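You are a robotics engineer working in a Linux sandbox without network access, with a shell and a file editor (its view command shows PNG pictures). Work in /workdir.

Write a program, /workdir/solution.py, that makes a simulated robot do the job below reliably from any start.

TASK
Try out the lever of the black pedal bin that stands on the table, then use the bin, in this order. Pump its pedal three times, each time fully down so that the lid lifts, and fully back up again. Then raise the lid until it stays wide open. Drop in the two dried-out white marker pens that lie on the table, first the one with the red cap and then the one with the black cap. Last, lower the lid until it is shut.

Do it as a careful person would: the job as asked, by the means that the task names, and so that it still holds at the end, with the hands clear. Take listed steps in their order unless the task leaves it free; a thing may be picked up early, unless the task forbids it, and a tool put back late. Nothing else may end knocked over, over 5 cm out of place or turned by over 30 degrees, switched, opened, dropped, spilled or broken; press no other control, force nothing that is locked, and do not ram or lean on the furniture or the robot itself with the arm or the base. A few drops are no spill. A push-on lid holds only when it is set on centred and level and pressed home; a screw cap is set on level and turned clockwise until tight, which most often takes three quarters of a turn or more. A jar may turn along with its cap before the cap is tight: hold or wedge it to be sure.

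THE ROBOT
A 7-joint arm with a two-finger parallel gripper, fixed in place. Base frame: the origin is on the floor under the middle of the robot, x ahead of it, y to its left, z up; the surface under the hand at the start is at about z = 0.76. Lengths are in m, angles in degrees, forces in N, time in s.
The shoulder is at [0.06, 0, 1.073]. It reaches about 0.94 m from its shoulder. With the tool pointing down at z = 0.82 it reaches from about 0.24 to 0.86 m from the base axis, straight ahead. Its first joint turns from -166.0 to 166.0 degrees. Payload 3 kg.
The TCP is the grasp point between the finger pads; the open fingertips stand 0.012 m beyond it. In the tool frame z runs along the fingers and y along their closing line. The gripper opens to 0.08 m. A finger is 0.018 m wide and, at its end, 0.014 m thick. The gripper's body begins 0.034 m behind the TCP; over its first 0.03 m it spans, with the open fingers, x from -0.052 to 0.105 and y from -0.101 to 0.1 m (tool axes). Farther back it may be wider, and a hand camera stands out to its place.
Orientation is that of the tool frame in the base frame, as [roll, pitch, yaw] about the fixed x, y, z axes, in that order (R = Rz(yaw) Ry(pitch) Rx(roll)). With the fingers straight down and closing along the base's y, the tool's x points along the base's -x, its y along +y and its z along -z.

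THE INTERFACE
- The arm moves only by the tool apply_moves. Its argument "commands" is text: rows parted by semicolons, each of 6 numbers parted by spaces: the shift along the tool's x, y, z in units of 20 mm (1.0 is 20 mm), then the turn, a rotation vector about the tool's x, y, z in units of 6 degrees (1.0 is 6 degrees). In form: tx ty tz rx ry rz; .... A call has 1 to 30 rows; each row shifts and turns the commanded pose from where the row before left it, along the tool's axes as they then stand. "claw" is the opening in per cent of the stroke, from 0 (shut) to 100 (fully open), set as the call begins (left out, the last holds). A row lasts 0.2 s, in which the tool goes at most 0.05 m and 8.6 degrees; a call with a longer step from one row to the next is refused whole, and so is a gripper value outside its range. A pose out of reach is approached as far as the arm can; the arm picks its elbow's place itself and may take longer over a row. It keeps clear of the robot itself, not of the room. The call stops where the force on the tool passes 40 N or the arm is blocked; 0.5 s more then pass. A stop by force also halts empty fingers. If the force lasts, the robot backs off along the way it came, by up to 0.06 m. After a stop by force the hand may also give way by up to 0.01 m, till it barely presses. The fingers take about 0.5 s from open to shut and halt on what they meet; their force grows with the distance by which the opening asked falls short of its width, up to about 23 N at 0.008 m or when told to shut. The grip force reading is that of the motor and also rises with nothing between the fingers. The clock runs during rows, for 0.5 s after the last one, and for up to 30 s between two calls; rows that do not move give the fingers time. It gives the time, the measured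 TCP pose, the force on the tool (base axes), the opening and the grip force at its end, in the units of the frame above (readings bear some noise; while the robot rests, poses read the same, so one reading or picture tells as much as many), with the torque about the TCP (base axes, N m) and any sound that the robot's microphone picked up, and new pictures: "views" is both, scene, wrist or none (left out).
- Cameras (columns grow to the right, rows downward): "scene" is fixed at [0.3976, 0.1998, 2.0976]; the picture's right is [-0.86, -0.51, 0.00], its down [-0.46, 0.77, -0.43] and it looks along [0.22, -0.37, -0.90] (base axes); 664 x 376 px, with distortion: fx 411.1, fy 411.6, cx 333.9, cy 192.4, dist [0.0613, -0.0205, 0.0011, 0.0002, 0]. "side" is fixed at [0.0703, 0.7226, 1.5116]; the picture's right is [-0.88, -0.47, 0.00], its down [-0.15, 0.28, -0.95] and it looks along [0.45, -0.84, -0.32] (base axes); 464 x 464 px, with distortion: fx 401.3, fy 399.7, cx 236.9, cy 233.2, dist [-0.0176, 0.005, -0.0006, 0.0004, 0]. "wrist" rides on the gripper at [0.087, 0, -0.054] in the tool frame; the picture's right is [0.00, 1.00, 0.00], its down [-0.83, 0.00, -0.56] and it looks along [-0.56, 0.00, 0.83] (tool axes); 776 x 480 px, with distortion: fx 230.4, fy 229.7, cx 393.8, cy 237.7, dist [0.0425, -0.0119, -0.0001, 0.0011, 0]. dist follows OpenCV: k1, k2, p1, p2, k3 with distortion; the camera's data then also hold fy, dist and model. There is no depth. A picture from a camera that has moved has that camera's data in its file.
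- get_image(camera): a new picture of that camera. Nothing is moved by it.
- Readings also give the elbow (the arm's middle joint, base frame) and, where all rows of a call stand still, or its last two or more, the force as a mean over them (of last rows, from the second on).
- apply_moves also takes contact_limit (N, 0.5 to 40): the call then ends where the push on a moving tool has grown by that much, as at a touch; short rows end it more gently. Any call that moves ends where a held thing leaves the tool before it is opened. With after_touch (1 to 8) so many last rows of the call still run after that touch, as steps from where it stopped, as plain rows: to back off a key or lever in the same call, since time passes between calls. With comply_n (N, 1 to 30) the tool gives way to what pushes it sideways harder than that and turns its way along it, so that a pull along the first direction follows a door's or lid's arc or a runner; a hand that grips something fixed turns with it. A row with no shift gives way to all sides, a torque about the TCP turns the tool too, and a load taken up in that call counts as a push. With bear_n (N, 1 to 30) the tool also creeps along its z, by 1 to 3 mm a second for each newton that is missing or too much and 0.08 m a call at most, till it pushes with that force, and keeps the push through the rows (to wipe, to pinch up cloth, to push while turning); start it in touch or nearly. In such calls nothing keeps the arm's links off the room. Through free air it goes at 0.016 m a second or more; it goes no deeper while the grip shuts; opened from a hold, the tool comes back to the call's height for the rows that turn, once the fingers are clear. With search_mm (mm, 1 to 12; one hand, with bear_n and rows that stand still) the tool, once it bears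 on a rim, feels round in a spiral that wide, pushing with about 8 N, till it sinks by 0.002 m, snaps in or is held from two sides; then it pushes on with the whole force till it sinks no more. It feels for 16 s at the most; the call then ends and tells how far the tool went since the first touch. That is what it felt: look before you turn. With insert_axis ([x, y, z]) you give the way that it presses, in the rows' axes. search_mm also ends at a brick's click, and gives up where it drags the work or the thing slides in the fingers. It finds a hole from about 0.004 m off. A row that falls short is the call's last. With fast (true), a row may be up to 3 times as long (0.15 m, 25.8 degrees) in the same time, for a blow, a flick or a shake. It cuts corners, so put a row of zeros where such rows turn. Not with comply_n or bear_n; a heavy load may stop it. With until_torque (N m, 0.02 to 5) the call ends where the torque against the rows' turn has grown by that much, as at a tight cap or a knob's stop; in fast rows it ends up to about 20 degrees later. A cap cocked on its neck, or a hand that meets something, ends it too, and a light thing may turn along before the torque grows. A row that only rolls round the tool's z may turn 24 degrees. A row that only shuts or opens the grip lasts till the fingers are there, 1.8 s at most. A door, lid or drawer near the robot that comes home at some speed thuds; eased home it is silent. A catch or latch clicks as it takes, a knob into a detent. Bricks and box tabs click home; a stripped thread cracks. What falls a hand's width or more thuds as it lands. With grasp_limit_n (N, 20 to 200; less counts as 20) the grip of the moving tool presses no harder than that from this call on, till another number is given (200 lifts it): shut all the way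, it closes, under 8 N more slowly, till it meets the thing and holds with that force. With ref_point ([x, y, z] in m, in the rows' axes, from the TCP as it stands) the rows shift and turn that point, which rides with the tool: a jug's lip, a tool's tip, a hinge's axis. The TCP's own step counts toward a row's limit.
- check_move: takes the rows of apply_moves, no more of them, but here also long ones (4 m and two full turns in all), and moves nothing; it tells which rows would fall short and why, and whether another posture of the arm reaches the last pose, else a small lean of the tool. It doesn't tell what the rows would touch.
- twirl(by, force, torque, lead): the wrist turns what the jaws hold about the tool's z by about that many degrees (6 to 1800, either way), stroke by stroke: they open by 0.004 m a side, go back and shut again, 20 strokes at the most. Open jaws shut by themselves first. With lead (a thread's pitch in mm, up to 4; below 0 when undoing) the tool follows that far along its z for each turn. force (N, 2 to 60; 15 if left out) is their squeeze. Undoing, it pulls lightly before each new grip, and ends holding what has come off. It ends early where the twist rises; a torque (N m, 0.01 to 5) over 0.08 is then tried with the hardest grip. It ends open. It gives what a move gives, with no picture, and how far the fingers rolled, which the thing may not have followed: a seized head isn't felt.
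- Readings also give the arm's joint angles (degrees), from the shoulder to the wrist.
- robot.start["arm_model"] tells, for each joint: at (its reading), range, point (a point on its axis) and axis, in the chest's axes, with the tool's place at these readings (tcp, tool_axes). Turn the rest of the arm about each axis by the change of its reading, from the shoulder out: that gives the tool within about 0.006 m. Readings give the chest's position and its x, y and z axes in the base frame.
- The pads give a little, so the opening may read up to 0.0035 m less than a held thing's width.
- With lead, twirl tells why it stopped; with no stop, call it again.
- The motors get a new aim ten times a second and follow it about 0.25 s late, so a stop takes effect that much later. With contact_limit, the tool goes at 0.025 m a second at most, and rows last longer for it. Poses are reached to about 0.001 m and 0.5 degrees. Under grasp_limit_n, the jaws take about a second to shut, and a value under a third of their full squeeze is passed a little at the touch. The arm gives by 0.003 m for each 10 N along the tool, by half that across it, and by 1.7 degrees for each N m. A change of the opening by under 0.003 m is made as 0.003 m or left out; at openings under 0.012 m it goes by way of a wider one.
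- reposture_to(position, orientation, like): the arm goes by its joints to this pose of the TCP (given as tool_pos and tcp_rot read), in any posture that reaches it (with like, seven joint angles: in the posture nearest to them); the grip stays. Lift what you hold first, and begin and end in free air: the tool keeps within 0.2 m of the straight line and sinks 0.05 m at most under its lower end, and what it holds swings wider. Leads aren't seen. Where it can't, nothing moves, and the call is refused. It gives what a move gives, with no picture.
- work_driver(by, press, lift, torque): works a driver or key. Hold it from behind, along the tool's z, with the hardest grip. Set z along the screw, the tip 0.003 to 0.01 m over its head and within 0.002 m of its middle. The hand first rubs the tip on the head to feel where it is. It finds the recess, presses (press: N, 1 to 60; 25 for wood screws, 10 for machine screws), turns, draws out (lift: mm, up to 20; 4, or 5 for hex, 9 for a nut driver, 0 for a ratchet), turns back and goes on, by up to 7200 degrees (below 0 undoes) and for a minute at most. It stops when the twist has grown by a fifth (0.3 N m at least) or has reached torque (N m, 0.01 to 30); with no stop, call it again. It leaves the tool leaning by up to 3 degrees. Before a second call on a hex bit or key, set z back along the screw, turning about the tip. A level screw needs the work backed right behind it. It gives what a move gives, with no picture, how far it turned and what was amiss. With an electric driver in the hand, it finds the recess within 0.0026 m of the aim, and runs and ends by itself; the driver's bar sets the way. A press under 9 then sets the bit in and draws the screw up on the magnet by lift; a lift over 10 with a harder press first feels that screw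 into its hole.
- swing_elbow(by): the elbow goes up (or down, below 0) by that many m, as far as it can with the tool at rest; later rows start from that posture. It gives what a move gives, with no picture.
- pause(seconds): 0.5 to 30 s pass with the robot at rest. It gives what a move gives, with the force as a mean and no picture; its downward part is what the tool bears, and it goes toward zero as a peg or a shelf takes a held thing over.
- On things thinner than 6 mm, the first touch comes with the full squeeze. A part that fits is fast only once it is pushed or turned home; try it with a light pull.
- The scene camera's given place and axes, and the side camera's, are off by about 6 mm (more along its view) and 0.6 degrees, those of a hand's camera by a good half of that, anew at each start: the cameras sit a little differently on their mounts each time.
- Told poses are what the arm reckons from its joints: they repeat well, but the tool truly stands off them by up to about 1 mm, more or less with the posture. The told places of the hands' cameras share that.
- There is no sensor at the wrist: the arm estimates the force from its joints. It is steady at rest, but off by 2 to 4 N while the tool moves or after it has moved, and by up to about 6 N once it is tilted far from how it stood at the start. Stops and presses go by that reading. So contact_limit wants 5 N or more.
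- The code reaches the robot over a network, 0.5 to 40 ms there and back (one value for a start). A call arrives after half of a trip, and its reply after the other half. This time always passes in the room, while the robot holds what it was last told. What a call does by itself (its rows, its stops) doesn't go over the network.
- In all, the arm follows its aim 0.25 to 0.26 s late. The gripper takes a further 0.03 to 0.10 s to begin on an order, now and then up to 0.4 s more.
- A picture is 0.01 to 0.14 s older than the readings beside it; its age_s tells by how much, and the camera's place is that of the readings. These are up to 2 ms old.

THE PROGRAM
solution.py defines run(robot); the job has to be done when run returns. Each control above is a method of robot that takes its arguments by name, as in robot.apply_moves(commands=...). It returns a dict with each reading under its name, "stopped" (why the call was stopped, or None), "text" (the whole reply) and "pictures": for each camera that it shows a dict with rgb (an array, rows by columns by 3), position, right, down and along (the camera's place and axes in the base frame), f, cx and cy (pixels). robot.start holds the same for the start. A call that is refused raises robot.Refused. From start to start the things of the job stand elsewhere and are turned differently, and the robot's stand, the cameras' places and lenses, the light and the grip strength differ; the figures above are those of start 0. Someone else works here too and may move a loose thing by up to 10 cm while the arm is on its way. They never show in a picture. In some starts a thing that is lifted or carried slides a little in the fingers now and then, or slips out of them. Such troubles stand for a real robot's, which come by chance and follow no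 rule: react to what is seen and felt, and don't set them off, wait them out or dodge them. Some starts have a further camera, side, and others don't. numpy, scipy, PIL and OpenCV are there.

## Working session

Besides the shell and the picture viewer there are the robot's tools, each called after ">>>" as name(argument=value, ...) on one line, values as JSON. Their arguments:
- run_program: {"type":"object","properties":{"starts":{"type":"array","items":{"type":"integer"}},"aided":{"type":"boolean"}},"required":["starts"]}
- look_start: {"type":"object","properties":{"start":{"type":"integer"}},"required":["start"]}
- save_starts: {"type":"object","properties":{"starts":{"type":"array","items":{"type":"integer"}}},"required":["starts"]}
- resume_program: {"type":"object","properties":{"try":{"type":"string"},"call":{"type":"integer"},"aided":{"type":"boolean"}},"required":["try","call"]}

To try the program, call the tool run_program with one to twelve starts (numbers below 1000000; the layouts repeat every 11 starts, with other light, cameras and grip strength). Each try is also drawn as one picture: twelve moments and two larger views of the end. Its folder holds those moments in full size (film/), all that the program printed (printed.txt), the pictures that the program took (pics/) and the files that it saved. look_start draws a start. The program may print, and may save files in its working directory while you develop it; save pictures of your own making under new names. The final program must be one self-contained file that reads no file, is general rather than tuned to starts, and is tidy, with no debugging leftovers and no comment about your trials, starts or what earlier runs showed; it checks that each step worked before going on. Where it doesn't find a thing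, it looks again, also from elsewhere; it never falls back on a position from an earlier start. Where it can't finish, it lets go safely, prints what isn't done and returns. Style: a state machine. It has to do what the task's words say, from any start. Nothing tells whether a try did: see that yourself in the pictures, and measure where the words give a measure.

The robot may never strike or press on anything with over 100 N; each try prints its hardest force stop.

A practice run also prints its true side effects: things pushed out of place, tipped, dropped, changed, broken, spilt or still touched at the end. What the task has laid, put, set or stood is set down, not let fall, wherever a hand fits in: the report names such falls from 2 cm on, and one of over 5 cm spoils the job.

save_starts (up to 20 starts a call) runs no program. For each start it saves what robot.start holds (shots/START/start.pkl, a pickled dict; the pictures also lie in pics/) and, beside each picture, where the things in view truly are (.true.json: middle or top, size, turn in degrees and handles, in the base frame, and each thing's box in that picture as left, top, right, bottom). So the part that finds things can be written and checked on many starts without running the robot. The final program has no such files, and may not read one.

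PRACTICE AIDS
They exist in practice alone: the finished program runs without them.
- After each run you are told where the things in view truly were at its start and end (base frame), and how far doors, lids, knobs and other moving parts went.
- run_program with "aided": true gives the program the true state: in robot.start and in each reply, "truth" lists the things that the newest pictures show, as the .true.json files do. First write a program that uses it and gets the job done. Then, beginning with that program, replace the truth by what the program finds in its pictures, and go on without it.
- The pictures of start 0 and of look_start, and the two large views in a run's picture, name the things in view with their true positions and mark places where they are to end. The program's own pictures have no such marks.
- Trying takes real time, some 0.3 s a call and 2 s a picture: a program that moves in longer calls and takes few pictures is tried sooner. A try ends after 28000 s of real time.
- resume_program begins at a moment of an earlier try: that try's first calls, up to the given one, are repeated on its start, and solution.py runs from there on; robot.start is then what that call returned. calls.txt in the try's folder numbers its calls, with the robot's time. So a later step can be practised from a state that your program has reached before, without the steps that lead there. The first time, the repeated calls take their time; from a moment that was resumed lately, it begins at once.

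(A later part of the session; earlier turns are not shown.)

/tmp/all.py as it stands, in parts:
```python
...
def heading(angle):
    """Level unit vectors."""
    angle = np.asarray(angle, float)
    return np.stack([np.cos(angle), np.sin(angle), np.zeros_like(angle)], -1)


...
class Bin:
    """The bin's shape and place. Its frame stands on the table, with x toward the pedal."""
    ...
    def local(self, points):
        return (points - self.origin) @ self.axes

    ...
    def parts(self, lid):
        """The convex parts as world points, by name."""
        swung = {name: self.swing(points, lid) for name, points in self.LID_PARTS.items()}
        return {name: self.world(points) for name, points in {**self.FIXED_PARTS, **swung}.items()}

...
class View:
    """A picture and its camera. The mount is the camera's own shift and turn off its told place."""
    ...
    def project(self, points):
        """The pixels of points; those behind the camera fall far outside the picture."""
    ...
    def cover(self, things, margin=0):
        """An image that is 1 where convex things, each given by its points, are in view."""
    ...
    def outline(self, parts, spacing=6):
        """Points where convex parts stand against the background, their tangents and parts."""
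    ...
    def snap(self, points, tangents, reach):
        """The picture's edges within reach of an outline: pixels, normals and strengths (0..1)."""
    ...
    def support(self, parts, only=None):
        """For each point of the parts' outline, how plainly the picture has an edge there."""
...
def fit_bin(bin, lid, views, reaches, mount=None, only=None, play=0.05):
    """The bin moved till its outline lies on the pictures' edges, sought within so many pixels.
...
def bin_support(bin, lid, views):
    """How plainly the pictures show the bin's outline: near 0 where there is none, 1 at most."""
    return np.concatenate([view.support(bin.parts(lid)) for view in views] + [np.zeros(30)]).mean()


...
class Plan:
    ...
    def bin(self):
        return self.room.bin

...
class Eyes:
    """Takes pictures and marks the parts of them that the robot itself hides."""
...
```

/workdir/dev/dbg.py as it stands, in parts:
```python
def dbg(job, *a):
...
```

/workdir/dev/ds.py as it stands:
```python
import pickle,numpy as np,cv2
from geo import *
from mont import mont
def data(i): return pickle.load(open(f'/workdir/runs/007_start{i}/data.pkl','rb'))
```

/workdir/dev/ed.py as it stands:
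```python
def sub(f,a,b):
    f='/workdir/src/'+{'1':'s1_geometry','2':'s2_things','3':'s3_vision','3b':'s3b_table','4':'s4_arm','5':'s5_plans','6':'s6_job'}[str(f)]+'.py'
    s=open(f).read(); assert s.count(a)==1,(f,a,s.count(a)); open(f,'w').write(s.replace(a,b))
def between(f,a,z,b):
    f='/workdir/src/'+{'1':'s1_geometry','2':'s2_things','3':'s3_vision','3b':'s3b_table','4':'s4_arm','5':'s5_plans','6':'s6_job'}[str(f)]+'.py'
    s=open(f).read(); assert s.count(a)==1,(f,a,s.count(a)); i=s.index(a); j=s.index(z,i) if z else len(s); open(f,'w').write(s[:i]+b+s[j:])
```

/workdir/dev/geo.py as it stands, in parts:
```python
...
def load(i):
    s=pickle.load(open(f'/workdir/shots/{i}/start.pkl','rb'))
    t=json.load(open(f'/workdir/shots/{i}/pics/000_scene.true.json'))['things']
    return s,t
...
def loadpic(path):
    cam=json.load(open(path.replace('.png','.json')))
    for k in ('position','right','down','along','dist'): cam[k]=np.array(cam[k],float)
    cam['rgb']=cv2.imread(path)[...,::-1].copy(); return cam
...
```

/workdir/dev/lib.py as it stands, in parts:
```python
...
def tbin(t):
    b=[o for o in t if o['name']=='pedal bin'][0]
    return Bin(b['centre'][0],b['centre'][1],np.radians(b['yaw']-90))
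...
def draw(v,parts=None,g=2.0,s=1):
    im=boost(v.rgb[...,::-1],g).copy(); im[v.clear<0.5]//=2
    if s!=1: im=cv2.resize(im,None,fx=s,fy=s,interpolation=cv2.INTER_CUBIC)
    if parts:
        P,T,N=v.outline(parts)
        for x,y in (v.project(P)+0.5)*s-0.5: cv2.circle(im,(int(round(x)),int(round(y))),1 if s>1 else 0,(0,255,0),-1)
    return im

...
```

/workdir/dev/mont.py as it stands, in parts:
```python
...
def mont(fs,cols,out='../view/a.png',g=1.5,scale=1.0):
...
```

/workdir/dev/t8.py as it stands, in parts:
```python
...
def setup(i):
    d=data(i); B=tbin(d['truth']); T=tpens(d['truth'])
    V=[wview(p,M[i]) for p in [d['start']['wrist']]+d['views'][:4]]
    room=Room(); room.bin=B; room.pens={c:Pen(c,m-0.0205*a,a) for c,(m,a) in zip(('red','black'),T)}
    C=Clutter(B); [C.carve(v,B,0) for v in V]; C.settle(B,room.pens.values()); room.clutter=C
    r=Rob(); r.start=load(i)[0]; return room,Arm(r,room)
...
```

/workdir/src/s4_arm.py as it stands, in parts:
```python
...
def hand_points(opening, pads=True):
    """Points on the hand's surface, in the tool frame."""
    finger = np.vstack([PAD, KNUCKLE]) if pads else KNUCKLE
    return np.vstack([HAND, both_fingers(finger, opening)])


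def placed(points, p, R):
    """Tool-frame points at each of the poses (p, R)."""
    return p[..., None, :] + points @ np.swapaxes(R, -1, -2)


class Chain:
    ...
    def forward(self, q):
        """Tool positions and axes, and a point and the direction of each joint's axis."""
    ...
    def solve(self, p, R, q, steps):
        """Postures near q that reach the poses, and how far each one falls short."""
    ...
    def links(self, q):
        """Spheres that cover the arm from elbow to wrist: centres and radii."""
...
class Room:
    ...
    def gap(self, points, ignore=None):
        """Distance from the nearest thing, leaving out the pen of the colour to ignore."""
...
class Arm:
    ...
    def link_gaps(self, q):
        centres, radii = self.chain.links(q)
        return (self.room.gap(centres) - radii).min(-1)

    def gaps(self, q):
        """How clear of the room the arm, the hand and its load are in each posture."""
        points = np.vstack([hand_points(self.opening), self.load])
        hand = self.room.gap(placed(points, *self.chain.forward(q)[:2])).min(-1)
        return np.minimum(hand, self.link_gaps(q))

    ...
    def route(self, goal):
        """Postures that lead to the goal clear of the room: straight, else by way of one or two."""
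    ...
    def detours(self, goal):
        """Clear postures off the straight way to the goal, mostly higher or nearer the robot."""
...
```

>>> run_program(starts=[0,3,5,6,7,8,9,10])

```text
start 0: the program ran to its end; ended at 233 s after 124 calls; force stops 0; side effects: none; picture: runs/010_start0/film.png
truly, at the start (base frame, m): pedal middle [0.754, 0.1, 0.799], turned to -0.0 degrees (shut 0.0, open 6.0); pedal bin lid middle [0.754, -0.049, 1.123], turned to -0.0 degrees (shut 0.0, open 94.0); marker pen middle [0.588, -0.134, 0.769], turned -104.0 degrees; pedal bin middle [0.754, -0.05, 0.932], turned 180.0 degrees; marker pen middle [0.411, -0.084, 0.769], turned -136.0 degrees
truly, at the end (base frame, m): pedal middle [0.754, 0.1, 0.799], turned to -0.0 degrees (shut 0.0, open 6.0); pedal bin lid middle [0.754, -0.049, 1.123], turned to -0.0 degrees (shut 0.0, open 94.0); marker pen middle [0.763, -0.041, 0.793], turned 140.0 degrees; pedal bin middle [0.754, -0.05, 0.932], turned 180.0 degrees; marker pen middle [0.812, 0.002, 0.792], turned 130.0 degrees
truly, parts that move: pedal turns from 0 (shut) to 6 (open) degrees: -0 at the start, -0 to 6.5 on the way, -0 at the end; pedal bin lid turns from 0 (shut) to 94 (open) degrees: -0 at the start, -0 to 94 on the way, -0 at the end; iron heat dial turns from 0 (shut) to 270 (open) degrees: 0 at the start, 0 to 0 on the way, 0 at the end
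The job is done.

start 3: the program ran to its end; ended at 379 s after 217 calls; force stops 0; side effects: none; picture: runs/010_start3/film.png
truly, at the start (base frame, m): pedal middle [0.668, -0.455, 0.799], turned to -0.0 degrees (shut 0.0, open 6.0); pedal bin lid middle [0.562, -0.561, 1.123], turned to -0.0 degrees (shut 0.0, open 94.0); marker pen middle [0.332, -0.368, 0.769], turned -67.0 degrees; pedal bin middle [0.562, -0.561, 0.932], turned 135.0 degrees; marker pen middle [0.364, -0.291, 0.769], turned 135.0 degrees
truly, at the end (base frame, m): pedal middle [0.666, -0.454, 0.799], turned to -0.0 degrees (shut 0.0, open 6.0); pedal bin lid middle [0.561, -0.56, 1.123], turned to -0.0 degrees (shut 0.0, open 94.0); marker pen middle [0.592, -0.57, 0.793], turned 78.0 degrees; pedal bin middle [0.561, -0.561, 0.932], turned 135.0 degrees; marker pen middle [0.521, -0.587, 0.793], turned -84.0 degrees
truly, parts that move: pedal turns from 0 (shut) to 6 (open) degrees: -0 at the start, -0 to 6.5 on the way, -0 at the end; pedal bin lid turns from 0 (shut) to 94 (open) degrees: -0 at the start, -0 to 94 on the way, -0 at the end
Trying to pick up a pen: the black pen is not where it was.
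Trying to pick up a pen: the black pen is not where it was.
Trying to pick up a pen: the black pen is not where it was.
The job is done.

start 5: the program ran to its end; ended at 317 s after 183 calls; force stops 0; side effects: none; picture: runs/010_start5/film.png
truly, at the start (base frame, m): pedal middle [0.744, 0.1, 0.799], turned to -0.0 degrees (shut 0.0, open 6.0); pedal bin lid middle [0.744, -0.049, 1.123], turned to -0.0 degrees (shut 0.0, open 94.0); marker pen middle [0.673, -0.258, 0.769], turned -124.0 degrees; pedal bin middle [0.744, -0.05, 0.932], turned -180.0 degrees; marker pen middle [0.405, -0.176, 0.769], turned -161.0 degrees
truly, at the end (base frame, m): pedal middle [0.744, 0.1, 0.799], turned to -0.0 degrees (shut 0.0, open 6.0); pedal bin lid middle [0.744, -0.198, 1.234], turned to 94.0 degrees (shut 0.0, open 94.0); marker pen middle [0.672, -0.257, 0.769], turned -122.0 degrees; pedal bin middle [0.744, -0.05, 0.932], turned 180.0 degrees; marker pen middle [0.405, -0.176, 0.769], turned -161.0 degrees; batch card middle [0.44, 0.3, 0.76], turned -95.0 degrees; spare tub middle [0.73, 0.29, 0.819], turned -90.0 degrees; concrete weight middle [0.426, 0.111, 0.786], turned -90.0 degrees; iron middle [0.62, 0.62, 0.843], turned 90.0 degrees
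truly, parts that move: pedal turns from 0 (shut) to 6 (open) degrees: -0 at the start, -0 to 6.5 on the way, -0 at the end; pedal bin lid turns from 0 (shut) to 94 (open) degrees: -0 at the start, -0 to 94 on the way, 94 at the end; iron heat dial turns from 0 (shut) to 270 (open) degrees: 0 at the start, 0 to 0 on the way, 0 at the end; top thread box lid turns from 0 (shut) to 150 (open) degrees: -0 at the start, -0 to -0 on the way, -0 at the end; bottom thread box lid turns from 0 (shut) to 150 (open) degrees: -0 at the start, -0 to -0 on the way, -0 at the end
Trying to pick up a pen: the red pen is not in the hand.
Trying to find the bin and the pens: found no clear way for the arm.
Trying to find the bin and the pens: found no clear way for the arm.
Trying to find the bin and the pens: found no clear way for the arm.
Trying to find the bin and the pens: found no clear way for the arm.
Trying to find the bin and the pens: found no clear way for the arm.
Trying to pick up a pen: found no clear way for the arm.
Trying to pick up a pen: found no clear way for the arm.
Trying to pick up a pen: found no clear way for the arm.
Trying to pick up a pen: found no clear way for the arm.
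Trying to pick up a pen: found no clear way for the arm.
Not done.

start 6: the program ran to its end; ended at 340 s after 189 calls; force stops 0; side effects: none; picture: runs/010_start6/film.png
truly, at the start (base frame, m): pedal middle [0.63, -0.488, 0.799], turned to -0.0 degrees (shut 0.0, open 6.0); pedal bin lid middle [0.525, -0.594, 1.123], turned to -0.0 degrees (shut 0.0, open 94.0); marker pen middle [0.333, -0.561, 0.769], turned -129.0 degrees; pedal bin middle [0.524, -0.595, 0.932], turned 135.0 degrees; marker pen middle [0.371, -0.365, 0.769], turned -45.0 degrees
truly, at the end (base frame, m): pedal middle [0.628, -0.487, 0.799], turned to -0.0 degrees (shut 0.0, open 6.0); pedal bin lid middle [0.524, -0.593, 1.123], turned to -0.0 degrees (shut 0.0, open 94.0); marker pen middle [0.537, -0.582, 0.794], turned -15.0 degrees; pedal bin middle [0.523, -0.594, 0.932], turned 136.0 degrees; marker pen middle [0.516, -0.615, 0.802], turned 54.0 degrees
truly, parts that move: pedal turns from 0 (shut) to 6 (open) degrees: -0 at the start, -0 to 6.5 on the way, -0 at the end; pedal bin lid turns from 0 (shut) to 94 (open) degrees: -0 at the start, -0 to 94 on the way, -0 at the end; iron heat dial turns from 0 (shut) to 270 (open) degrees: 0 at the start, 0 to 0 on the way, 0 at the end
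Trying to pick up a pen: the red pen is not in the hand.
Trying to pick up a pen: the red pen is not where it was.
The job is done.

start 7: the program ran to its end; ended at 234 s after 125 calls; force stops 0; side effects: none; picture: runs/010_start7/film.png
truly, at the start (base frame, m): pedal middle [0.648, -0.506, 0.799], turned to -0.0 degrees (shut 0.0, open 6.0); pedal bin lid middle [0.543, -0.612, 1.123], turned to -0.0 degrees (shut 0.0, open 94.0); marker pen middle [0.29, -0.632, 0.769], turned 126.0 degrees; pedal bin middle [0.542, -0.612, 0.932], turned 135.0 degrees; marker pen middle [0.388, -0.503, 0.769], turned -131.0 degrees
truly, at the end (base frame, m): pedal middle [0.648, -0.506, 0.799], turned to -0.0 degrees (shut 0.0, open 6.0); pedal bin lid middle [0.543, -0.612, 1.123], turned to -0.0 degrees (shut 0.0, open 94.0); marker pen middle [0.564, -0.63, 0.793], turned -129.0 degrees; pedal bin middle [0.542, -0.612, 0.932], turned 135.0 degrees; marker pen middle [0.503, -0.586, 0.792], turned -154.0 degrees
truly, parts that move: pedal turns from 0 (shut) to 6 (open) degrees: -0 at the start, -0 to 6.5 on the way, -0 at the end; pedal bin lid turns from 0 (shut) to 94 (open) degrees: -0 at the start, -0 to 94 on the way, -0 at the end
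The job is done.

start 8: the program ran to its end; ended at 233 s after 129 calls; force stops 0; side effects: none; picture: runs/010_start8/film.png
truly, at the start (base frame, m): pedal middle [0.578, -0.437, 0.799], turned to -0.0 degrees (shut 0.0, open 6.0); pedal bin lid middle [0.473, -0.542, 1.123], turned to -0.0 degrees (shut 0.0, open 94.0); marker pen middle [0.286, -0.65, 0.769], turned 45.0 degrees; pedal bin middle [0.472, -0.543, 0.932], turned 135.0 degrees; marker pen middle [0.228, -0.327, 0.769], turned -119.0 degrees
truly, at the end (base frame, m): pedal middle [0.579, -0.437, 0.799], turned to -0.0 degrees (shut 0.0, open 6.0); pedal bin lid middle [0.473, -0.542, 1.123], turned to -0.0 degrees (shut 0.0, open 94.0); marker pen middle [0.49, -0.527, 0.792], turned 138.0 degrees; pedal bin middle [0.473, -0.543, 0.932], turned 135.0 degrees; marker pen middle [0.46, -0.647, 0.851], turned 14.0 degrees
truly, parts that move: pedal turns from 0 (shut) to 6 (open) degrees: -0 at the start, -0 to 6.5 on the way, -0 at the end; pedal bin lid turns from 0 (shut) to 94 (open) degrees: -0 at the start, -0 to 94 on the way, -0 at the end; iron heat dial turns from 0 (shut) to 270 (open) degrees: 0 at the start, 0 to 0 on the way, 0 at the end; top thread box lid turns from 0 (shut) to 150 (open) degrees: -0 at the start, -0 to -0 on the way, -0 at the end
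The job is done.

start 9: the program ran to its end; ended at 240 s after 127 calls; force stops 0; side effects: none; picture: runs/010_start9/film.png
truly, at the start (base frame, m): pedal middle [0.8, 0.143, 0.799], turned to -0.0 degrees (shut 0.0, open 6.0); pedal bin lid middle [0.8, -0.006, 1.123], turned to -0.0 degrees (shut 0.0, open 94.0); marker pen middle [0.615, -0.247, 0.769], turned 107.0 degrees; pedal bin middle [0.8, -0.007, 0.932], turned 180.0 degrees; marker pen middle [0.383, -0.089, 0.769], turned -56.0 degrees
truly, at the end (base frame, m): pedal middle [0.801, 0.143, 0.799], turned to -0.0 degrees (shut 0.0, open 6.0); pedal bin lid middle [0.8, -0.006, 1.123], turned to -0.0 degrees (shut 0.0, open 94.0); marker pen middle [0.814, 0.011, 0.792], turned -44.0 degrees; pedal bin middle [0.8, -0.007, 0.932], turned 180.0 degrees; marker pen middle [0.846, 0.002, 0.808], turned -112.0 degrees
truly, parts that move: pedal turns from 0 (shut) to 6 (open) degrees: -0 at the start, -0 to 6.5 on the way, -0 at the end; pedal bin lid turns from 0 (shut) to 94 (open) degrees: -0 at the start, -0 to 94 on the way, -0 at the end; kitchen scale tare button slides from 0 (shut) to 2 (open) mm: -0 at the start, -0 to -0 on the way, -0 at the end; top thread box lid turns from 0 (shut) to 150 (open) degrees: -0 at the start, -0 to -0 on the way, -0 at the end; bottom thread box lid turns from 0 (shut) to 150 (open) degrees: -0 at the start, -0 to -0 on the way, -0 at the end
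The job is done.

start 10: the program ran to its end; ended at 228 s after 121 calls; force stops 0; side effects: none; picture: runs/010_start10/film.png
truly, at the start (base frame, m): pedal middle [0.603, -0.461, 0.799], turned to -0.0 degrees (shut 0.0, open 6.0); pedal bin lid middle [0.497, -0.566, 1.123], turned to -0.0 degrees (shut 0.0, open 94.0); marker pen middle [0.2, -0.513, 0.769], turned -170.0 degrees; pedal bin middle [0.496, -0.567, 0.932], turned 135.0 degrees; marker pen middle [0.232, -0.346, 0.769], turned 39.0 degrees
truly, at the end (base frame, m): pedal middle [0.602, -0.461, 0.799], turned to -0.0 degrees (shut 0.0, open 6.0); pedal bin lid middle [0.497, -0.566, 1.123], turned to -0.0 degrees (shut 0.0, open 94.0); marker pen middle [0.521, -0.593, 0.794], turned -126.0 degrees; pedal bin middle [0.496, -0.567, 0.932], turned 135.0 degrees; marker pen middle [0.516, -0.55, 0.804], turned 118.0 degrees
truly, parts that move: pedal turns from 0 (shut) to 6 (open) degrees: -0 at the start, -0 to 6.5 on the way, -0 at the end; pedal bin lid turns from 0 (shut) to 94 (open) degrees: -0 at the start, -0 to 94 on the way, -0 at the end; iron heat dial turns from 0 (shut) to 270 (open) degrees: 0 at the start, 0 to 0 on the way, 0 at the end
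The job is done.
```

```bash
cd /workdir/runs; for i in 3 5 6; do echo; grep -v -e press -e stroke -e 'lid' -e swung 010_start$i/dbg.txt | cut -c1-150 | head -48; done; grep -h ' drop ' 010_start*/dbg.txt | cut -c1-70
```

```text
0 SURVEY
20 bin [0.5625 -0.5625 0.7888] [0.5692 0.4947 0.4433 0.6992 0.3954]
20 pen red 0.6288 [0.3338 -0.3682 0.7690] [0.3888 -0.9213 -0.0000]
20 pen black 0.4883 [0.3639 -0.2920 0.7690] [-0.7036 0.7106 0.0000]
20 PUMP
20 pedal [0.4710 0.0894 0.2476 0.1653 0.0304 0.4510] [0.0161] [-14.5 23.5 -11.2 96 -24.6 67.6 106]
33 confirm [0.4886 0.8898 6.59] 0.5822
86 RAISE
94 confirm [0.0223 0.5210 1.42] 0.7305
108 FETCH
116 pen red 0.6415 [0.3338 -0.3681 0.7690] [0.3852 -0.9228 -0.0000]
116 pen black 0.6290 [0.3638 -0.2919 0.7690] [-0.7096 0.7046 0.0000]
116 pick [0.0011 0.0033 0.0738 -0.0002 0.6695] [0.0220] [-56.4 -8.11 1.51 148 1.6 44.3 11.1]
122 pen red 0.6358 [0.3344 -0.3676 0.7690] [0.3907 -0.9205 -0.0000]
122 pen black 0.5793 [0.3645 -0.2917 0.7690] [-0.7059 0.7083 0.0000]
122 again [0.4461 0.3875 0.0000] 1.0000
126 grip 0.0156 29.9 [-0.9000 1.2 0.5000]
129 DROP
129 drop [-0.1706 0.2267 -1.77 0.0289 -0.0066 -0.0193] [0.0267] [-45 15.4 -1.98 80.7 -1.32 67.8 -125]
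136 confirm [-0.6228 -0.5373 -1.67] 0.3765
148 FETCH
156 pen black 0.5942 [0.3641 -0.2920 0.7690] [-0.7065 0.7077 0.0000]
156 pick [0.0156 0.3202 0.6846 0.0008 0.9878] [0.0182] [-29.5 -20.4 -4.02 163 122 3.62 52.4]
164 pen black 0.3785 [0.3634 -0.2912 0.7690] [-0.7065 0.7077 0.0000]
164 pen black 0.3305 [0.3636 -0.2909 0.7690] [-0.6796 0.7336 0.0000]
166 SURVEY
196 bin [0.5616 -0.5614 0.8015] [0.6251 0.4972 0.4796 0.7158 0.5660]
196 pen black 0.5380 [0.3646 -0.2920 0.7690] [-0.7039 0.7103 0.0000]
196 FETCH
209 pen black 0.5822 [0.3643 -0.2918 0.7690] [-0.7079 0.7063 0.0000]
209 pick [0.0159 0.3176 0.6580 0.0013 0.3570] [0.0160] [-18.1 -20.3 -15.2 162 122 -0.6963 50.1]
217 pen black 0.3571 [0.3632 -0.2921 0.7690] [-0.7090 0.7052 0.0000]
217 pen black 0.3220 [0.3632 -0.2913 0.7690] [-0.6833 0.7302 0.0000]
219 SURVEY
248 bin [0.5613 -0.5614 0.7995] [0.6241 0.5882 0.4334 0.6996 0.5632]
248 pen black 0.4974 [0.3634 -0.2916 0.7690] [-0.7058 0.7084 0.0000]
248 FETCH
260 pen black 0.5805 [0.3642 -0.2920 0.7690] [-0.7069 0.7073 0.0000]
260 pick [0.0157 0.3676 0.6590 0.0021 0.9154] [0.0194] [-18.6 -21.5 -14.7 164 112 1.07 57.7]
268 pen black 0.3392 [0.3627 -0.2916 0.7690] [-0.7072 0.7070 0.0000]
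270 SURVEY
299 bin [0.5616 -0.5615 0.7996] [0.6084 0.4309 0.4441 0.7114 0.5585]
299 pen black 0.4773 [0.3642 -0.2918 0.7690] [-0.7071 0.7071 0.0000]
299 FETCH
311 pen black 0.5621 [0.3649 -0.2923 0.7690] [-0.7143 0.6998 0.0000]
311 pick [0.0147 0.5398 -0.2449 -0.0399 -0.3283] [0.0169] [-66.6 -24.9 26.3 165 38.9 31.7 -60.6]
317 pen black 0.6188 [0.3640 -0.2909 0.7690] [-0.7075 0.7067 0.0000]
317 again [-0.9757 1.25 0.0000] 1.0000

0 SURVEY
22 bin [0.7432 -0.0508 1.57] [0.5845 0.3747 0.4217 0.7060 0.4143]
22 pen black 0.6579 [0.4050 -0.1765 0.7690] [-0.9448 -0.3276 -0.0000]
22 pen red 0.6128 [0.6728 -0.2586 0.7690] [-0.5618 -0.8273 -0.0000]
22 PUMP
22 pedal [0.4505 0.0594 0.2181 0.1670 0.0302 0.6451] [0.0165] [44.7 13.4 -24 111 -22.1 64.7 109]
36 confirm [0.3722 0.0514 0.0387] 0.5861
89 RAISE
96 confirm [-1.59 0.9635 -14] 0.7112
110 FETCH
119 pen red 0.6372 [0.6734 -0.2590 0.7690] [-0.5686 -0.8226 -0.0000]
119 pen black 0.4276 [0.4069 -0.1770 0.7690] [-0.9479 -0.3185 -0.0000]
119 pick [-0.0149 0.0521 -0.1876 0.0044 -0.6939] [0.0188] [-81.4 57.9 71.6 95.2 -48.4 65.6 -58.6]
130 pen red 0.4979 [0.6734 -0.2586 0.7690] [-0.5687 -0.8226 -0.0000]
130 again [0.0275 0.3966 0.0000] 1.0000
134 grip 0.0159 43.9 [-2.3 -0.4000 0.9000]
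135 STOP stopped in row 4: the held thing left the tool; the commanded pose is now the measured one p [ 0.6811 -0.2463  0.8442] f [-1.2  0.1 -1.4]
135 SURVEY
135 SURVEY
135 SURVEY
135 SURVEY
135 SURVEY
135 SURVEY
169 bin [0.7427 -0.0503 1.57] [0.3990 0.5111 0.6198 0.6306 0.5563]
169 pen red 0.6319 [0.6713 -0.2587 0.7690] [-0.5419 -0.8405 -0.0000]
169 pen black 0.6284 [0.4041 -0.1772 0.7690] [-0.9443 -0.3291 -0.0000]
169 pen black 0.3425 [1.13 0.4589 0.7690] [0.9990 0.0448 0.0000]
169 FETCH
176 SURVEY
206 bin [0.7432 -0.0505 1.56] [0.4104 0.5534 0.6206 0.6419 0.5616]
206 pen red 0.6433 [0.6721 -0.2588 0.7690] [-0.5457 -0.8380 -0.0000]
206 pen black 0.6395 [0.4051 -0.1770 0.7690] [-0.9437 -0.3307 -0.0000]
206 pen black 0.3255 [1.09 0.4544 0.7690] [-0.9969 -0.0786 -0.0000]
206 FETCH
213 SURVEY
239 bin [0.7435 -0.0501 1.57] [0.4145 0.4910 0.6388 0.6394 0.5653]
239 pen black 0.6301 [0.4049 -0.1772 0.7690] [-0.9447 -0.3280 -0.0000]
239 pen red 0.6203 [0.6727 -0.2588 0.7690] [-0.5428 -0.8398 -0.0000]
239 pen black 0.3351 [1.09 0.4570 0.7690] [-0.9981 -0.0611 -0.0000]
239 FETCH
246 SURVEY
276 bin [0.7443 -0.0501 1.56] [0.3907 0.7010 0.6230 0.6412 0.5627]
276 pen red 0.6482 [0.6731 -0.2600 0.7690] [-0.5419 -0.8405 -0.0000]
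276 pen black 0.6284 [0.4046 -0.1761 0.7690] [-0.9450 -0.3272 -0.0000]
276 pen black 0.3406 [1.14 0.4554 0.7690] [0.9988 0.0496 0.0000]
276 FETCH
283 SURVEY
310 bin [0.7438 -0.0503 1.57] [0.4309 0.5058 0.6362 0.6402 0.5609]

0 SURVEY
20 bin [0.5240 -0.5945 0.7887] [0.5767 0.5403 0.3785 0.7055 0.4809]
20 pen red 0.6657 [0.3356 -0.5598 0.7690] [-0.6319 -0.7751 -0.0000]
20 pen black 0.4979 [0.3734 -0.3640 0.7690] [0.7003 -0.7138 -0.0000]
20 PUMP
20 pedal [0.4507 0.0702 0.2387 0.1670 0.0305 0.9912] [0.0160] [-20.4 20 -9.21 101 -25.3 65 104]
33 confirm [-0.2395 -0.6350 6.66] 0.6011
86 RAISE
94 confirm [0.0323 -0.8697 -6.85] 0.6989
108 FETCH
115 pen red 0.6259 [0.3344 -0.5604 0.7690] [-0.6305 -0.7762 -0.0000]
115 pen black 0.5877 [0.3733 -0.3641 0.7690] [0.7052 -0.7090 -0.0000]
115 pick [0.0136 -0.2525 0.4727 -0.0012 0.9426] [0.0203] [-117 32.5 47.5 106 2.67 59.7 70]
122 pen red 0.5849 [0.3343 -0.5604 0.7690] [-0.6312 -0.7756 -0.0000]
122 again [-0.1167 -0.0637 0.0000] 1.0000
127 grip 0.0000 32.7 [-1.6 -1.2 1.3]
129 SURVEY
162 bin [0.5227 -0.5933 0.8034] [0.6528 0.4921 0.4140 0.7201 0.5731]
162 pen red 0.6022 [0.3728 -0.4993 0.7690] [-0.6411 -0.7674 -0.0000]
162 pen black 0.5040 [0.3716 -0.3624 0.7690] [0.7016 -0.7126 -0.0000]
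162 FETCH
176 pen red 0.6437 [0.3737 -0.4988 0.7690] [-0.6362 -0.7715 -0.0000]
176 pen black 0.6151 [0.3713 -0.3628 0.7690] [0.7036 -0.7106 -0.0000]
176 pick [0.0140 -0.5113 0.7377 -0.1666 0.3528] [0.0160] [-61.5 10.8 -8.91 128 62.4 50.9 46.8]
186 SURVEY
216 bin [0.5230 -0.5942 0.8000] [0.6429 0.5999 0.3677 0.7118 0.5826]
216 pen red 0.6044 [0.3732 -0.4998 0.7690] [-0.6455 -0.7638 -0.0000]
216 pen black 0.5162 [0.3733 -0.3644 0.7690] [0.7041 -0.7101 -0.0000]
216 FETCH
231 pen red 0.6475 [0.3750 -0.4988 0.7690] [-0.6404 -0.7681 -0.0000]
231 pen black 0.6330 [0.3725 -0.3629 0.7690] [0.7027 -0.7115 -0.0000]
231 pick [0.0268 -0.4356 0.7370 -0.1440 0.3378] [0.0156] [-77.8 13.1 6 124 54.9 53.8 47.6]
239 pen red 0.5903 [0.3739 -0.5004 0.7690] [-0.6434 -0.7655 -0.0000]
239 again [-1.12 -1.64 0.0000] 1.0000
244 grip 0.0186 41.8 [-1.9 -2.4 5.1]
246 DROP
246 drop [-0.1395 0.2377 2.36 -0.0008 0.0191 -0.0200] [0.0281] [-49.8 9.13 -0.5725 85.8 -2.56 69.5 -4.78]
253 confirm [-0.1807 1.07 -8.01] 0.6984
266 FETCH
273 pen black 0.6195 [0.3722 -0.3639 0.7690] [0.7053 -0.7089 -0.0000]
273 pick [0.0160 -0.2994 0.2184 -0.0000 1] [0.0181] [-48.8 1.13 -0.7175 135 3.35 55.9 10.6]
278 pen black 0.6058 [0.3721 -0.3635 0.7690] [0.7027 -0.7115 -0.0000]
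278 again [-0.1188 0.4100 0.0000] 1.0000
282 grip 0.0187 41.9 [-0.2000 -1.7 1.2]
285 DROP
285 drop [0.1310 0.1381 -2.18 -0.0219 0.0092 -0.0134] [0.0250] [-49.2 16.8 0.5692 73.5 -11 88.8 -104]
292 confirm [-1.24 1.53 20] 0.5967
304 LOWER
136 drop [0.0606 -0.0414 2.44 0.0048 0.0065 -0.0147] [0.0250] [-0.4864
177 drop [-0.1014 -0.0036 -3.08 -0.0058 0.0063 -0.0162] [0.0251] [3.42
134 drop [0.0193 0.3376 -2.17 0.0204 -0.0190 -0.0200] [0.0254] [-23.3 
176 drop [-0.0829 -0.0417 2.08 0.0203 0.0147 -0.0169] [0.0282] [-50.7 
129 drop [-0.1706 0.2267 -1.77 0.0289 -0.0066 -0.0193] [0.0267] [-45 1
324 drop [0.1927 0.5198 -1.5 -0.0377 0.0030 -0.0191] [0.0281] [-48.5 8
246 drop [-0.1395 0.2377 2.36 -0.0008 0.0191 -0.0200] [0.0281] [-49.8 
285 drop [0.1310 0.1381 -2.18 -0.0219 0.0092 -0.0134] [0.0250] [-49.2 
133 drop [0.0431 0.4403 -2.23 0.0249 -0.0203 -0.0150] [0.0267] [-48.9 
177 drop [0.0461 0.0991 0.4708 -0.0202 0.0301 -0.0067] [0.0258] [-52.5
134 drop [-0.0083 -0.0051 2.42 0.0094 0.0099 -0.0200] [0.0260] [-59 11
179 drop [-0.2585 0.0816 1.93 0.0369 -0.0021 -0.0200] [0.0258] [-52.6 
136 drop [-0.2283 0.0473 -0.7571 0.0184 0.0214 -0.0157] [0.0258] [15.4
182 drop [-0.1743 0.1347 1.42 0.0229 -0.0052 -0.0099] [0.0267] [1.61 1
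```

```bash
cd /workdir/dev; cat > t11.py <<'E'
from t8 import *
room,arm=setup(5); room.lid=Bin.WIDE_OPEN
arm.opening=0.08; 
a=np.radians([-81.4,57.9,71.6,95.2,-48.4,65.6,-58.6]); goal=np.radians([-3,-13,2,75,0,126,-1])
arm.q=a
qs=np.linspace(arm.q,goal,16); print(arm.gaps(qs)); print(arm.link_gaps(qs)); print(room.bin.local(arm.chain.forward(qs)[0]))
c,r=arm.chain.links(a[None]); print(np.c_[room.bin.local(c[0]),room.gap(c[0])-r])
P=placed(hand_points(0.08),*arm.chain.forward(a[None])[:2])[0]; g=room.gap(P); print(room.bin.local(P[np.argsort(g)[:3]]),np.sort(g)[:3])
print(len(arm.detours(goal)))
for k in range(3):
    t0=time.time()
    try: r=arm.route(goal); print(np.degrees(r).round(),room.bin.local(arm.chain.forward(np.array(r))[0]))
    except Trouble as e: print(e)
    print(time.time()-t0)
E
python3 t11.py; grep -v -e press -e stroke -e 'lid' -e swung ../runs/010_start5/dbg.txt | grep pick;  awk '($1>130 && $1<142)' ../runs/010_start5/moves.txt | cut -c1-170
```

```text
[ 0.033  0.008 -0.013 -0.027 -0.05  -0.071 -0.049 -0.022 -0.021 -0.021 -0.01   0.017  0.078  0.14   0.154  0.129]
[ 0.033  0.008 -0.013 -0.027 -0.05  -0.071 -0.049 -0.022  0.006  0.036  0.078  0.126  0.182  0.181  0.154  0.129]
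[[-0.235  0.074  0.185]
 [-0.22   0.079  0.183]
 [-0.208  0.084  0.189]
 [-0.196  0.088  0.203]
 [-0.185  0.093  0.226]
 [-0.171  0.097  0.255]
 [-0.155  0.102  0.29 ]
 [-0.136  0.108  0.33 ]
 [-0.115  0.118  0.373]
 [-0.091  0.131  0.418]
 [-0.065  0.148  0.464]
 [-0.038  0.171  0.51 ]
 [-0.013  0.199  0.555]
 [ 0.011  0.233  0.598]
 [ 0.031  0.272  0.639]
 [ 0.046  0.316  0.675]]
[[-0.184  0.55   0.507  0.154]
 [-0.249  0.579  0.411  0.161]
 [-0.281  0.467  0.474  0.254]
 [-0.278  0.401  0.452  0.24 ]
 [-0.215  0.335  0.44   0.177]
 [-0.186  0.259  0.418  0.103]
 [-0.187  0.183  0.392  0.033]
 [-0.256  0.183  0.382  0.074]
 [-0.266  0.095  0.382  0.049]
 [-0.273  0.099  0.426  0.051]
 [-0.266  0.139  0.384  0.062]]
[[-0.262  0.044  0.172]
 [-0.269  0.032  0.172]
 [-0.264  0.046  0.19 ]] [0.036 0.038 0.045]
80
[[-83.  56.  75.  83. -44.  77. -67.]
 [-64.  -8.  34.  70. -11. 119. -38.]
 [ -3. -13.   2.  75.   0. 126.  -1.]] [[-0.306  0.086  0.266]
 [-0.181  0.321  0.678]
 [ 0.046  0.316  0.675]]
0.783329963684082
[[-88.  51.  75.  90. -45.  71. -65.]
 [-74.   8.  45.  90. -22.  93. -37.]
 [ -3. -13.   2.  75.   0. 126.  -1.]] [[-0.322  0.105  0.276]
 [-0.31   0.244  0.455]
 [ 0.046  0.316  0.675]]
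0.7270669937133789
[[-80.  45.  66.  79. -36.  90. -59.]
 [-46.   2.  26.  55.   1. 143. -10.]
 [ -3. -13.   2.  75.   0. 126.  -1.]] [[-0.327  0.144  0.302]
 [-0.08   0.328  0.683]
 [ 0.046  0.316  0.675]]
0.5571990013122559
119 pick [-0.0149 0.0521 -0.1876 0.0044 -0.6939] [0.0188] [-81.4 57.9 71.6 95.2 -48.4 65.6 -58.6]
130.6 p [ 0.6822 -0.2467  0.8111] miss [ 0.3 -0.4  0.5] f [-2.   0.6  0.4] tq [-0.05, -0.21, 0.01] w 0.0377 q [-74  67  61  96 -58  54 -53]  
132.7 p [ 0.6819 -0.2464  0.775 ] miss [-0.  -0.1 -0.6] f [-1.9  0.   0.9] tq [-0.09, -0.13, 0.0] w 0.0377 q [-73  71  59  94 -60  53 -53]  
134.1 p [ 0.6819 -0.2464  0.7749] miss [ 0.   0.  -0.1] f [-2.3 -0.4  0.9] tq [-0.04, -0.18, 0.01] w 0.0159 q [-73  71  59  95 -60  53 -53]  
135.4 p [ 0.6811 -0.2463  0.8442] miss [  11.7   38.4 -101.4] f [-1.2  0.1 -1.4] tq [0.09, -0.06, -0.05] w 0.0000 q [-76  65  65  97 -56  57 -53] stopped in row 4: the he
139.6 p [ 0.5337 -0.191   0.8893] miss [-0.2 -0.1  0.3] f [-0.6 -0.8 -0.4] tq [0.08, -0.05, -0.02] w 0.0000 q [-100   49   77  129  -51   56  -48]  
141.0 p [ 0.4653 -0.2223  0.993 ] miss [ 0.2  0.3 -0.4] f [-0.3  0.5  1.9] tq [0.02, -0.2, -0.09] w 0.0000 q [-106   34   82  119  -20   85  -56]  
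```

View /workdir/runs/010_start5/film.png

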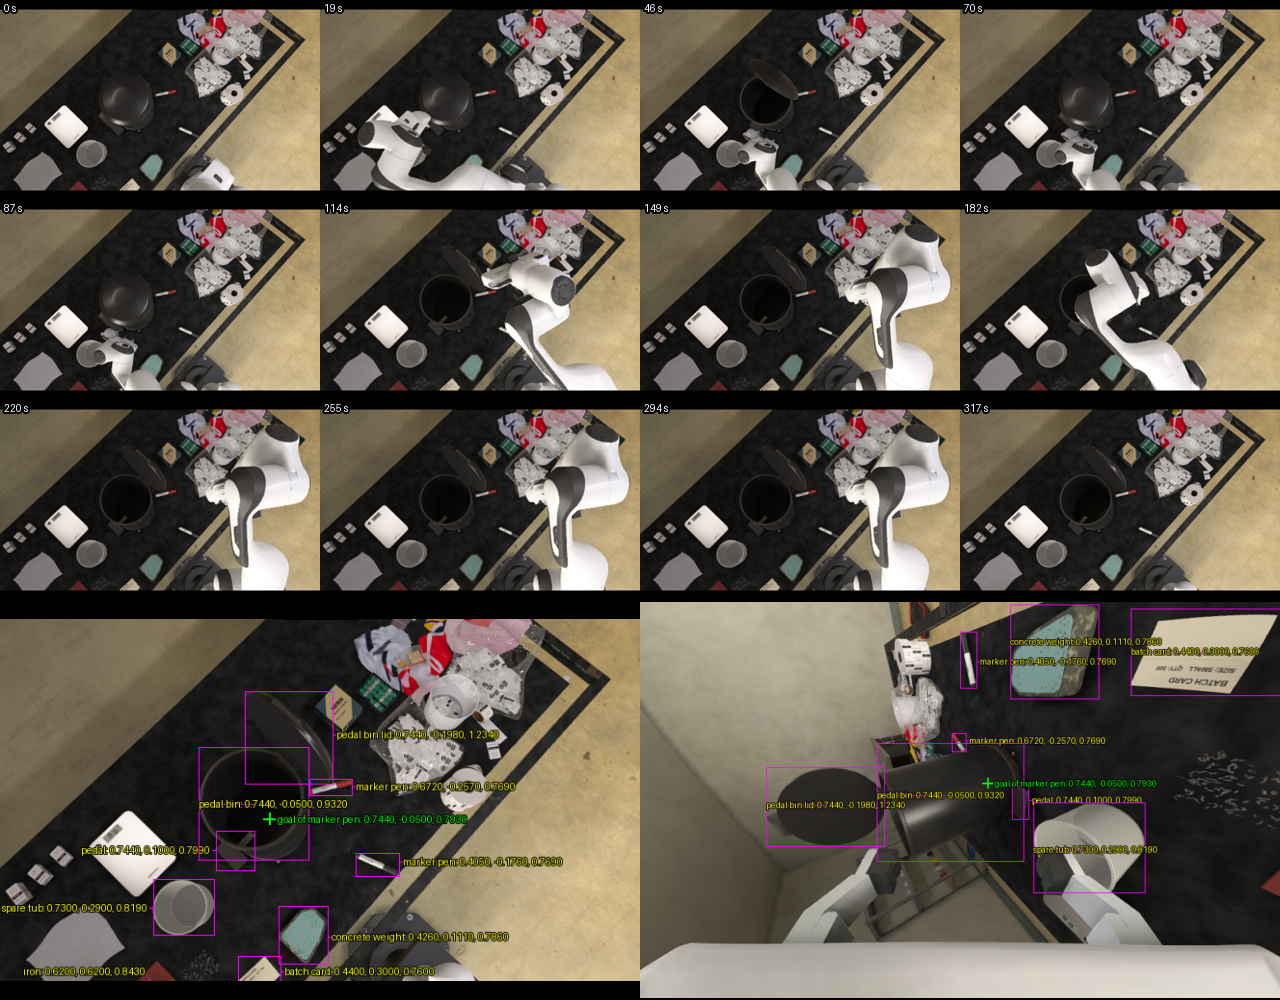

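```bash
cd /workdir/dev; cat > rv.py <<'E'
from lib import *
import json
def views(run,mount=None):
    f=open(f'/workdir/runs/{run}/views.pkl','rb'); M=[]
    while True:
        try: M.append(pickle.load(f))
        except EOFError: break
    fs=sorted(glob.glob(f'/workdir/runs/{run}/pics/*_wrist.png'))[1:]
    assert len(fs)==len(M),(len(fs),len(M))
    out=[]
    for f,m in zip(fs,M):
        v=View(loadpic(f),m['mount'] if mount is None else mount); fin=Eyes.FINGER+[0,m['opening']/2,0]
        v.clear-=v.cover([placed(x,m['p'],m['R']) for x in (fin,fin*[1,-1,1],Eyes.PALM,m['load'])])
        v.m=m; v.f=f; v.lid=m['lid']; v.state=m['state']; out.append(v)
    return out
def logbin(run,k=0):
    L=[l for l in open(f'/workdir/runs/{run}/dbg.txt') if l.split()[1]=='bin'][k]
    return Bin(*map(float,L.split('[')[1].split(']')[0].split()))
def truebin(run): return tbin(load(int(run.split('start')[1])%11)[1])
np.set_printoptions(precision=3,suppress=True,linewidth=200)
E
python3 - <<'E'
from rv import *
ims=[]
for run in ('010_start3','010_start6','010_start7'):
    B=truebin(run)
    for v in views(run):
        if v.state=='DROP' and len(v.m['load']):
            s=v.support(B.parts(v.lid)); print(v.f,len(s),s.mean()); ims.append(draw(v,B.parts(v.lid)))
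mont(ims,3,'/workdir/view/a.png',scale=0.6)
E
```

```text
/workdir/runs/010_start3/pics/086_wrist.png 236 0.3053826214314843
/workdir/runs/010_start3/pics/216_wrist.png 348 0.4834156670894459
/workdir/runs/010_start6/pics/162_wrist.png 307 0.5597362799553851
/workdir/runs/010_start6/pics/188_wrist.png 193 0.27021404226632173
/workdir/runs/010_start7/pics/088_wrist.png 284 0.5092890263304579
/workdir/runs/010_start7/pics/117_wrist.png 228 0.5387923592402609
```

View /workdir/view/a.png

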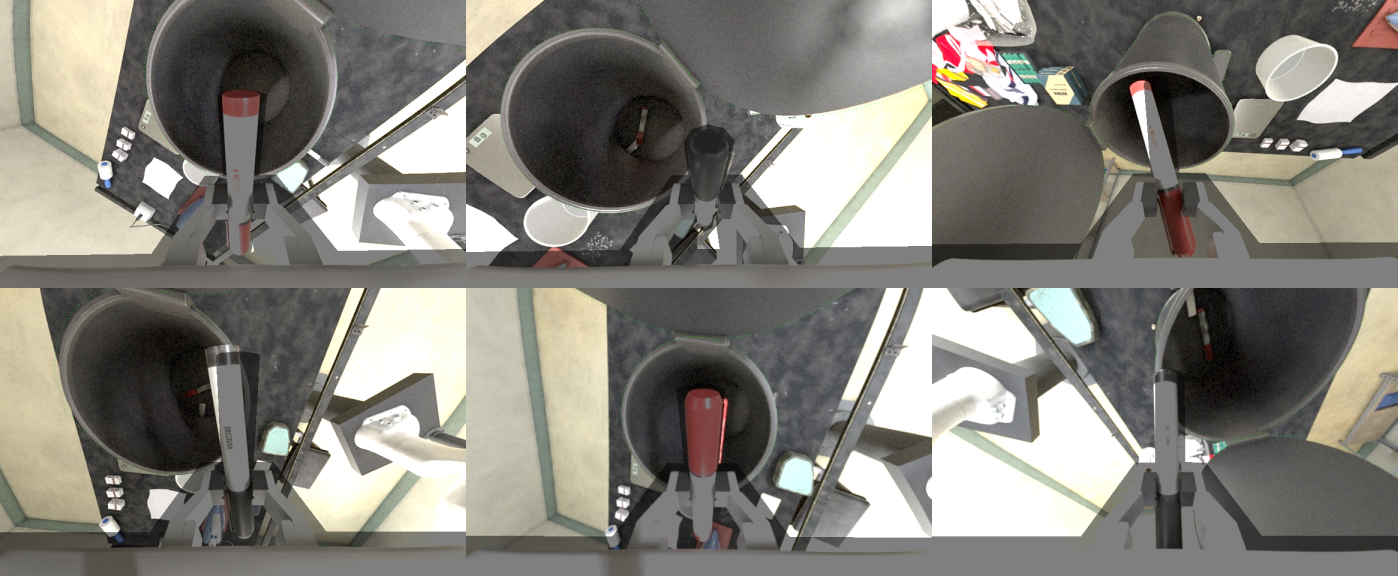

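```bash
cd /workdir/dev; cat > t13.py <<'E'
from rv import *
rng=np.random.default_rng(0)
for i in (0,3,5,6,7,8,9,10):
    run=f'010_start{i}'; B=truebin(run); V=views(run); row=[]
    seen=set()
    for k,v in enumerate(V):
        first=k==0 or V[k-1].state!=v.state
        if v.state in('PUMP','RAISE','DROP','LOWER') and first:
            def test(b):
                f=fit_bin(b,v.lid,[v],(6,4,3,2),play=0.002); return bin_support(f,v.lid,[v]),np.linalg.norm(f.origin-b.origin)
            s,d=test(B); F=[]
            for n in range(25):
                off=rng.uniform(0.02,0.1)*heading(rng.uniform(0,7)); off[2]=rng.normal(0,0.1)
                a,b=test(Bin(*B.pose+off)); F.append(a if b<0.008 else 0)
            row.append('%s %.2f/%.2f'%(v.state[0],s,max(F)))
    print(i,' '.join(row))
E
python3 t13.py
```

```text
0 P 0.53/0.28 R 0.69/0.55 D 0.71/0.17 D 0.55/0.16 L 0.69/0.47
3 P 0.59/0.23 R 0.73/0.44 D 0.37/0.20 D 0.71/0.17 L 0.71/0.23
5 P 0.57/0.13 R 0.71/0.46
6 P 0.60/0.31 R 0.69/0.47 D 0.70/0.16 D 0.59/0.19 L 0.71/0.33
7 P 0.54/0.32 R 0.69/0.36 D 0.51/0.13 D 0.62/0.22 L 0.68/0.37
8 P 0.44/0.33 R 0.67/0.52 D 0.72/0.41 D 0.71/0.16 L 0.75/0.39
9 P 0.66/0.24 R 0.67/0.55 D 0.49/0.24 D 0.65/0.20 L 0.71/0.45
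10 P 0.55/0.14 R 0.71/0.29 D 0.57/0.17 D 0.63/0.18 L 0.72/0.42
```

```bash
cd /workdir/dev; python3 - <<'E'
from ed import *
between(3,'def fit_bin(','def lid_angle','''def fit_bin(bin, views, reaches, mount=None, only=None, play=0.05):
    """The bin moved till its outline lies on the pictures' edges, sought within so many pixels.

    Play is how far off the bin is likely to be. A mount that is given is that of all the views,
    and is fitted too.
    """
    spread = np.array([play, play, 6 * play] + ([] if mount is None else [0.003] * 3 + [0.005] * 3))
    first = bin.pose
    for reach in reaches:
        slopes, misses, weights = [], [], []
        for view in views:
            points, tangents, names = view.outline(bin.parts(view.lid), spacing=4)
            keep = np.isin(names, only or names)
            points = points[keep]
            edges, across, strength = view.snap(points, tangents[keep], reach)
            pixels, ray = view.project(points), points - view.place
            effect = np.stack([np.sum((view.project(points + 1e-5 * axis) - pixels) * across, 1)
                               for axis in np.eye(3)], 1) / 1e-5
            slopes.append(np.c_[effect[:, :2], np.cross(points - bin.origin, effect)[:, 2],
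                                -effect @ view.told_axes, np.cross(effect, ray) @ view.told_axes])
            misses.append(np.sum((edges - pixels) * across, 1))
            weights.append(strength ** 2)
        slopes, misses = np.vstack(slopes)[:, :len(spread)], np.concatenate(misses)
        off = np.r_[bin.pose - first, [] if mount is None else mount]
        step = np.zeros(len(spread))
        for _ in range(8):
            weight = np.concatenate(weights) / (1 + (3 * (misses - slopes @ step) / reach) ** 2)
            step = np.linalg.solve((slopes.T * weight) @ slopes + np.diag(spread ** -2),
                                   slopes.T @ (weight * misses) - off / spread ** 2)
        bin = Bin(*bin.pose + step[:3])
        if mount is not None:
            mount += step[3:]
    return bin


def bin_support(bin, views):
    """How plainly the pictures show the bin's outline: near 0 where there is none, 1 at most."""
    supports = [view.support(bin.parts(view.lid)) for view in views]
    return np.concatenate(supports + [np.zeros(30)]).mean()


''')
E
cat > t14.py <<'E'
from rv import *
for i in (0,3,5,6,7,8,9,10):
    run=f'010_start{i}'; B=truebin(run); M=np.zeros(6); V=views(run,M); row=[]
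    n=[k for k,v in enumerate(V) if v.state=='RAISE'][0]
    sets={'survey':V[:5],'+pedal':V[:6],'+lid':V[:n+1],'+open':V[:n+1]+[v for v in V if v.state in('DROP',)][:2]}
    for name,S in sets.items():
        M[:]=0; b=fit_bin(logbin(run),S,(10,6,4,3,2),M)
        row.append('%s %s m%s'%(name,((b.pose-B.pose)*1000).round(1),(M*1000).round(1)))
    print(i,'\n  '.join(row))
E
sleep 100; python3 t14.py
```

```text
0 survey [3.2 0.6 2.7] m[ 1.4 -0.6 -5.3  0.5  2.3 -5.1]
  +pedal [ 1.3 -0.1 -7.9] m[ 1.1 -2.3 -5.9  0.   1.9 -3.5]
  +lid [1.5 0.6 5. ] m[ 1.7 -3.5 -5.6 -2.6  1.4 -5.2]
  +open [0.9 0.6 0.4] m[ 1.2 -3.6 -6.4 -2.1  3.  -4.2]
3 survey [ 0.5 -1.5  3.5] m[-2.3  0.9  0.9 -4.1  3.4 12.2]
  +pedal [ 1.3 -1.7  3. ] m[-1.3  1.1  1.3 -4.7  2.4 12.8]
  +lid [ 1.1 -1.  10. ] m[-2.2  0.4  1.5 -5.   3.6 11.1]
  +open [-0.1 -0.7 19. ] m[-3.2  1.1 -1.1 -1.3  4.2 10. ]
5 survey [  -0.8   -0.8 6285.2] m[-3.   1.8 -6.1 -1.3  5.5 -2.9]
  +pedal [  -0.5   -1.  6283.7] m[-3.3  1.9 -6.1 -1.6  5.8 -2.4]
  +lid [  -0.3   -0.3 6285.2] m[-2.   0.8 -6.2 -4.2  4.4 -2.7]
  +open [  -0.3   -0.3 6285.2] m[-2.   0.8 -6.2 -4.2  4.4 -2.7]
6 survey [-0.   0.5  3.3] m[-0.3  0.2 -2.5 -5.6  3.4  2.2]
  +pedal [-0.7  0.3  3.8] m[-1.   0.4 -2.8 -5.3  3.8  3.3]
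  +lid [-0.6  0.2  0.6] m[-1.1  0.7 -3.2 -4.8  4.2  2.9]
  +open [-0.9  0.7  1.1] m[-1.   1.2 -3.5 -3.5  4.1  2.8]
7 survey [-1.9 -0.7 -1.2] m[-0.2 -0.2 -1.5 -7.4 -1.3  1.3]
  +pedal [ -1.9  -1.2 -10.4] m[-0.2  0.2 -1.3 -7.5 -1.5  1.6]
  +lid [-0.9 -0.5 -3.5] m[  0.5  -1.5  -1.1 -10.3  -1.6   0.2]
  +open [-1.2 -0.  -0.1] m[-0.5  0.1 -2.4 -5.9 -0.7 -1.3]
8 survey [ 0.1 -1.8 -0.4] m[ 2.8 -0.3 -2.9 -3.9  2.5  5.7]
  +pedal [ 1.3 -1.9 -2.4] m[ 3.7  0.7 -2.6 -3.3  2.   4.7]
  +lid [ 1.5 -1.4  6. ] m[ 3.3 -0.3 -2.3 -4.6  2.8  2.8]
  +open [ 1.3 -0.7 -3.6] m[ 2.6  0.1 -3.  -2.9  4.9  3.8]
9 survey [-1.8  0.3  2.9] m[ 1.5 -1.5 -3.9 -3.9  5.   3.2]
  +pedal [-1.1  1.8  8.5] m[ 1.3  0.4 -3.8 -2.6  6.6  1.9]
  +lid [-0.9  1.8  8.4] m[ 1.   0.1 -3.8 -3.2  7.1  1.1]
  +open [-1.2  2.  11.6] m[ 0.2  0.9 -5.  -1.1  8.7  1.4]
10 survey [1.1 0.8 3.3] m[-1.2 -1.6 -7.2 -1.9 -5.4  1.7]
  +pedal [1.4 0.6 2.5] m[-1.2 -1.3 -7.1 -2.2 -5.2  2.5]
  +lid [1.8 0.9 5.3] m[-1.2 -2.  -7.1 -3.6 -4.6  0.4]
  +open [ 1.   2.  11.2] m[-2.1 -1.3 -8.5 -0.1 -1.9  2.4]
```

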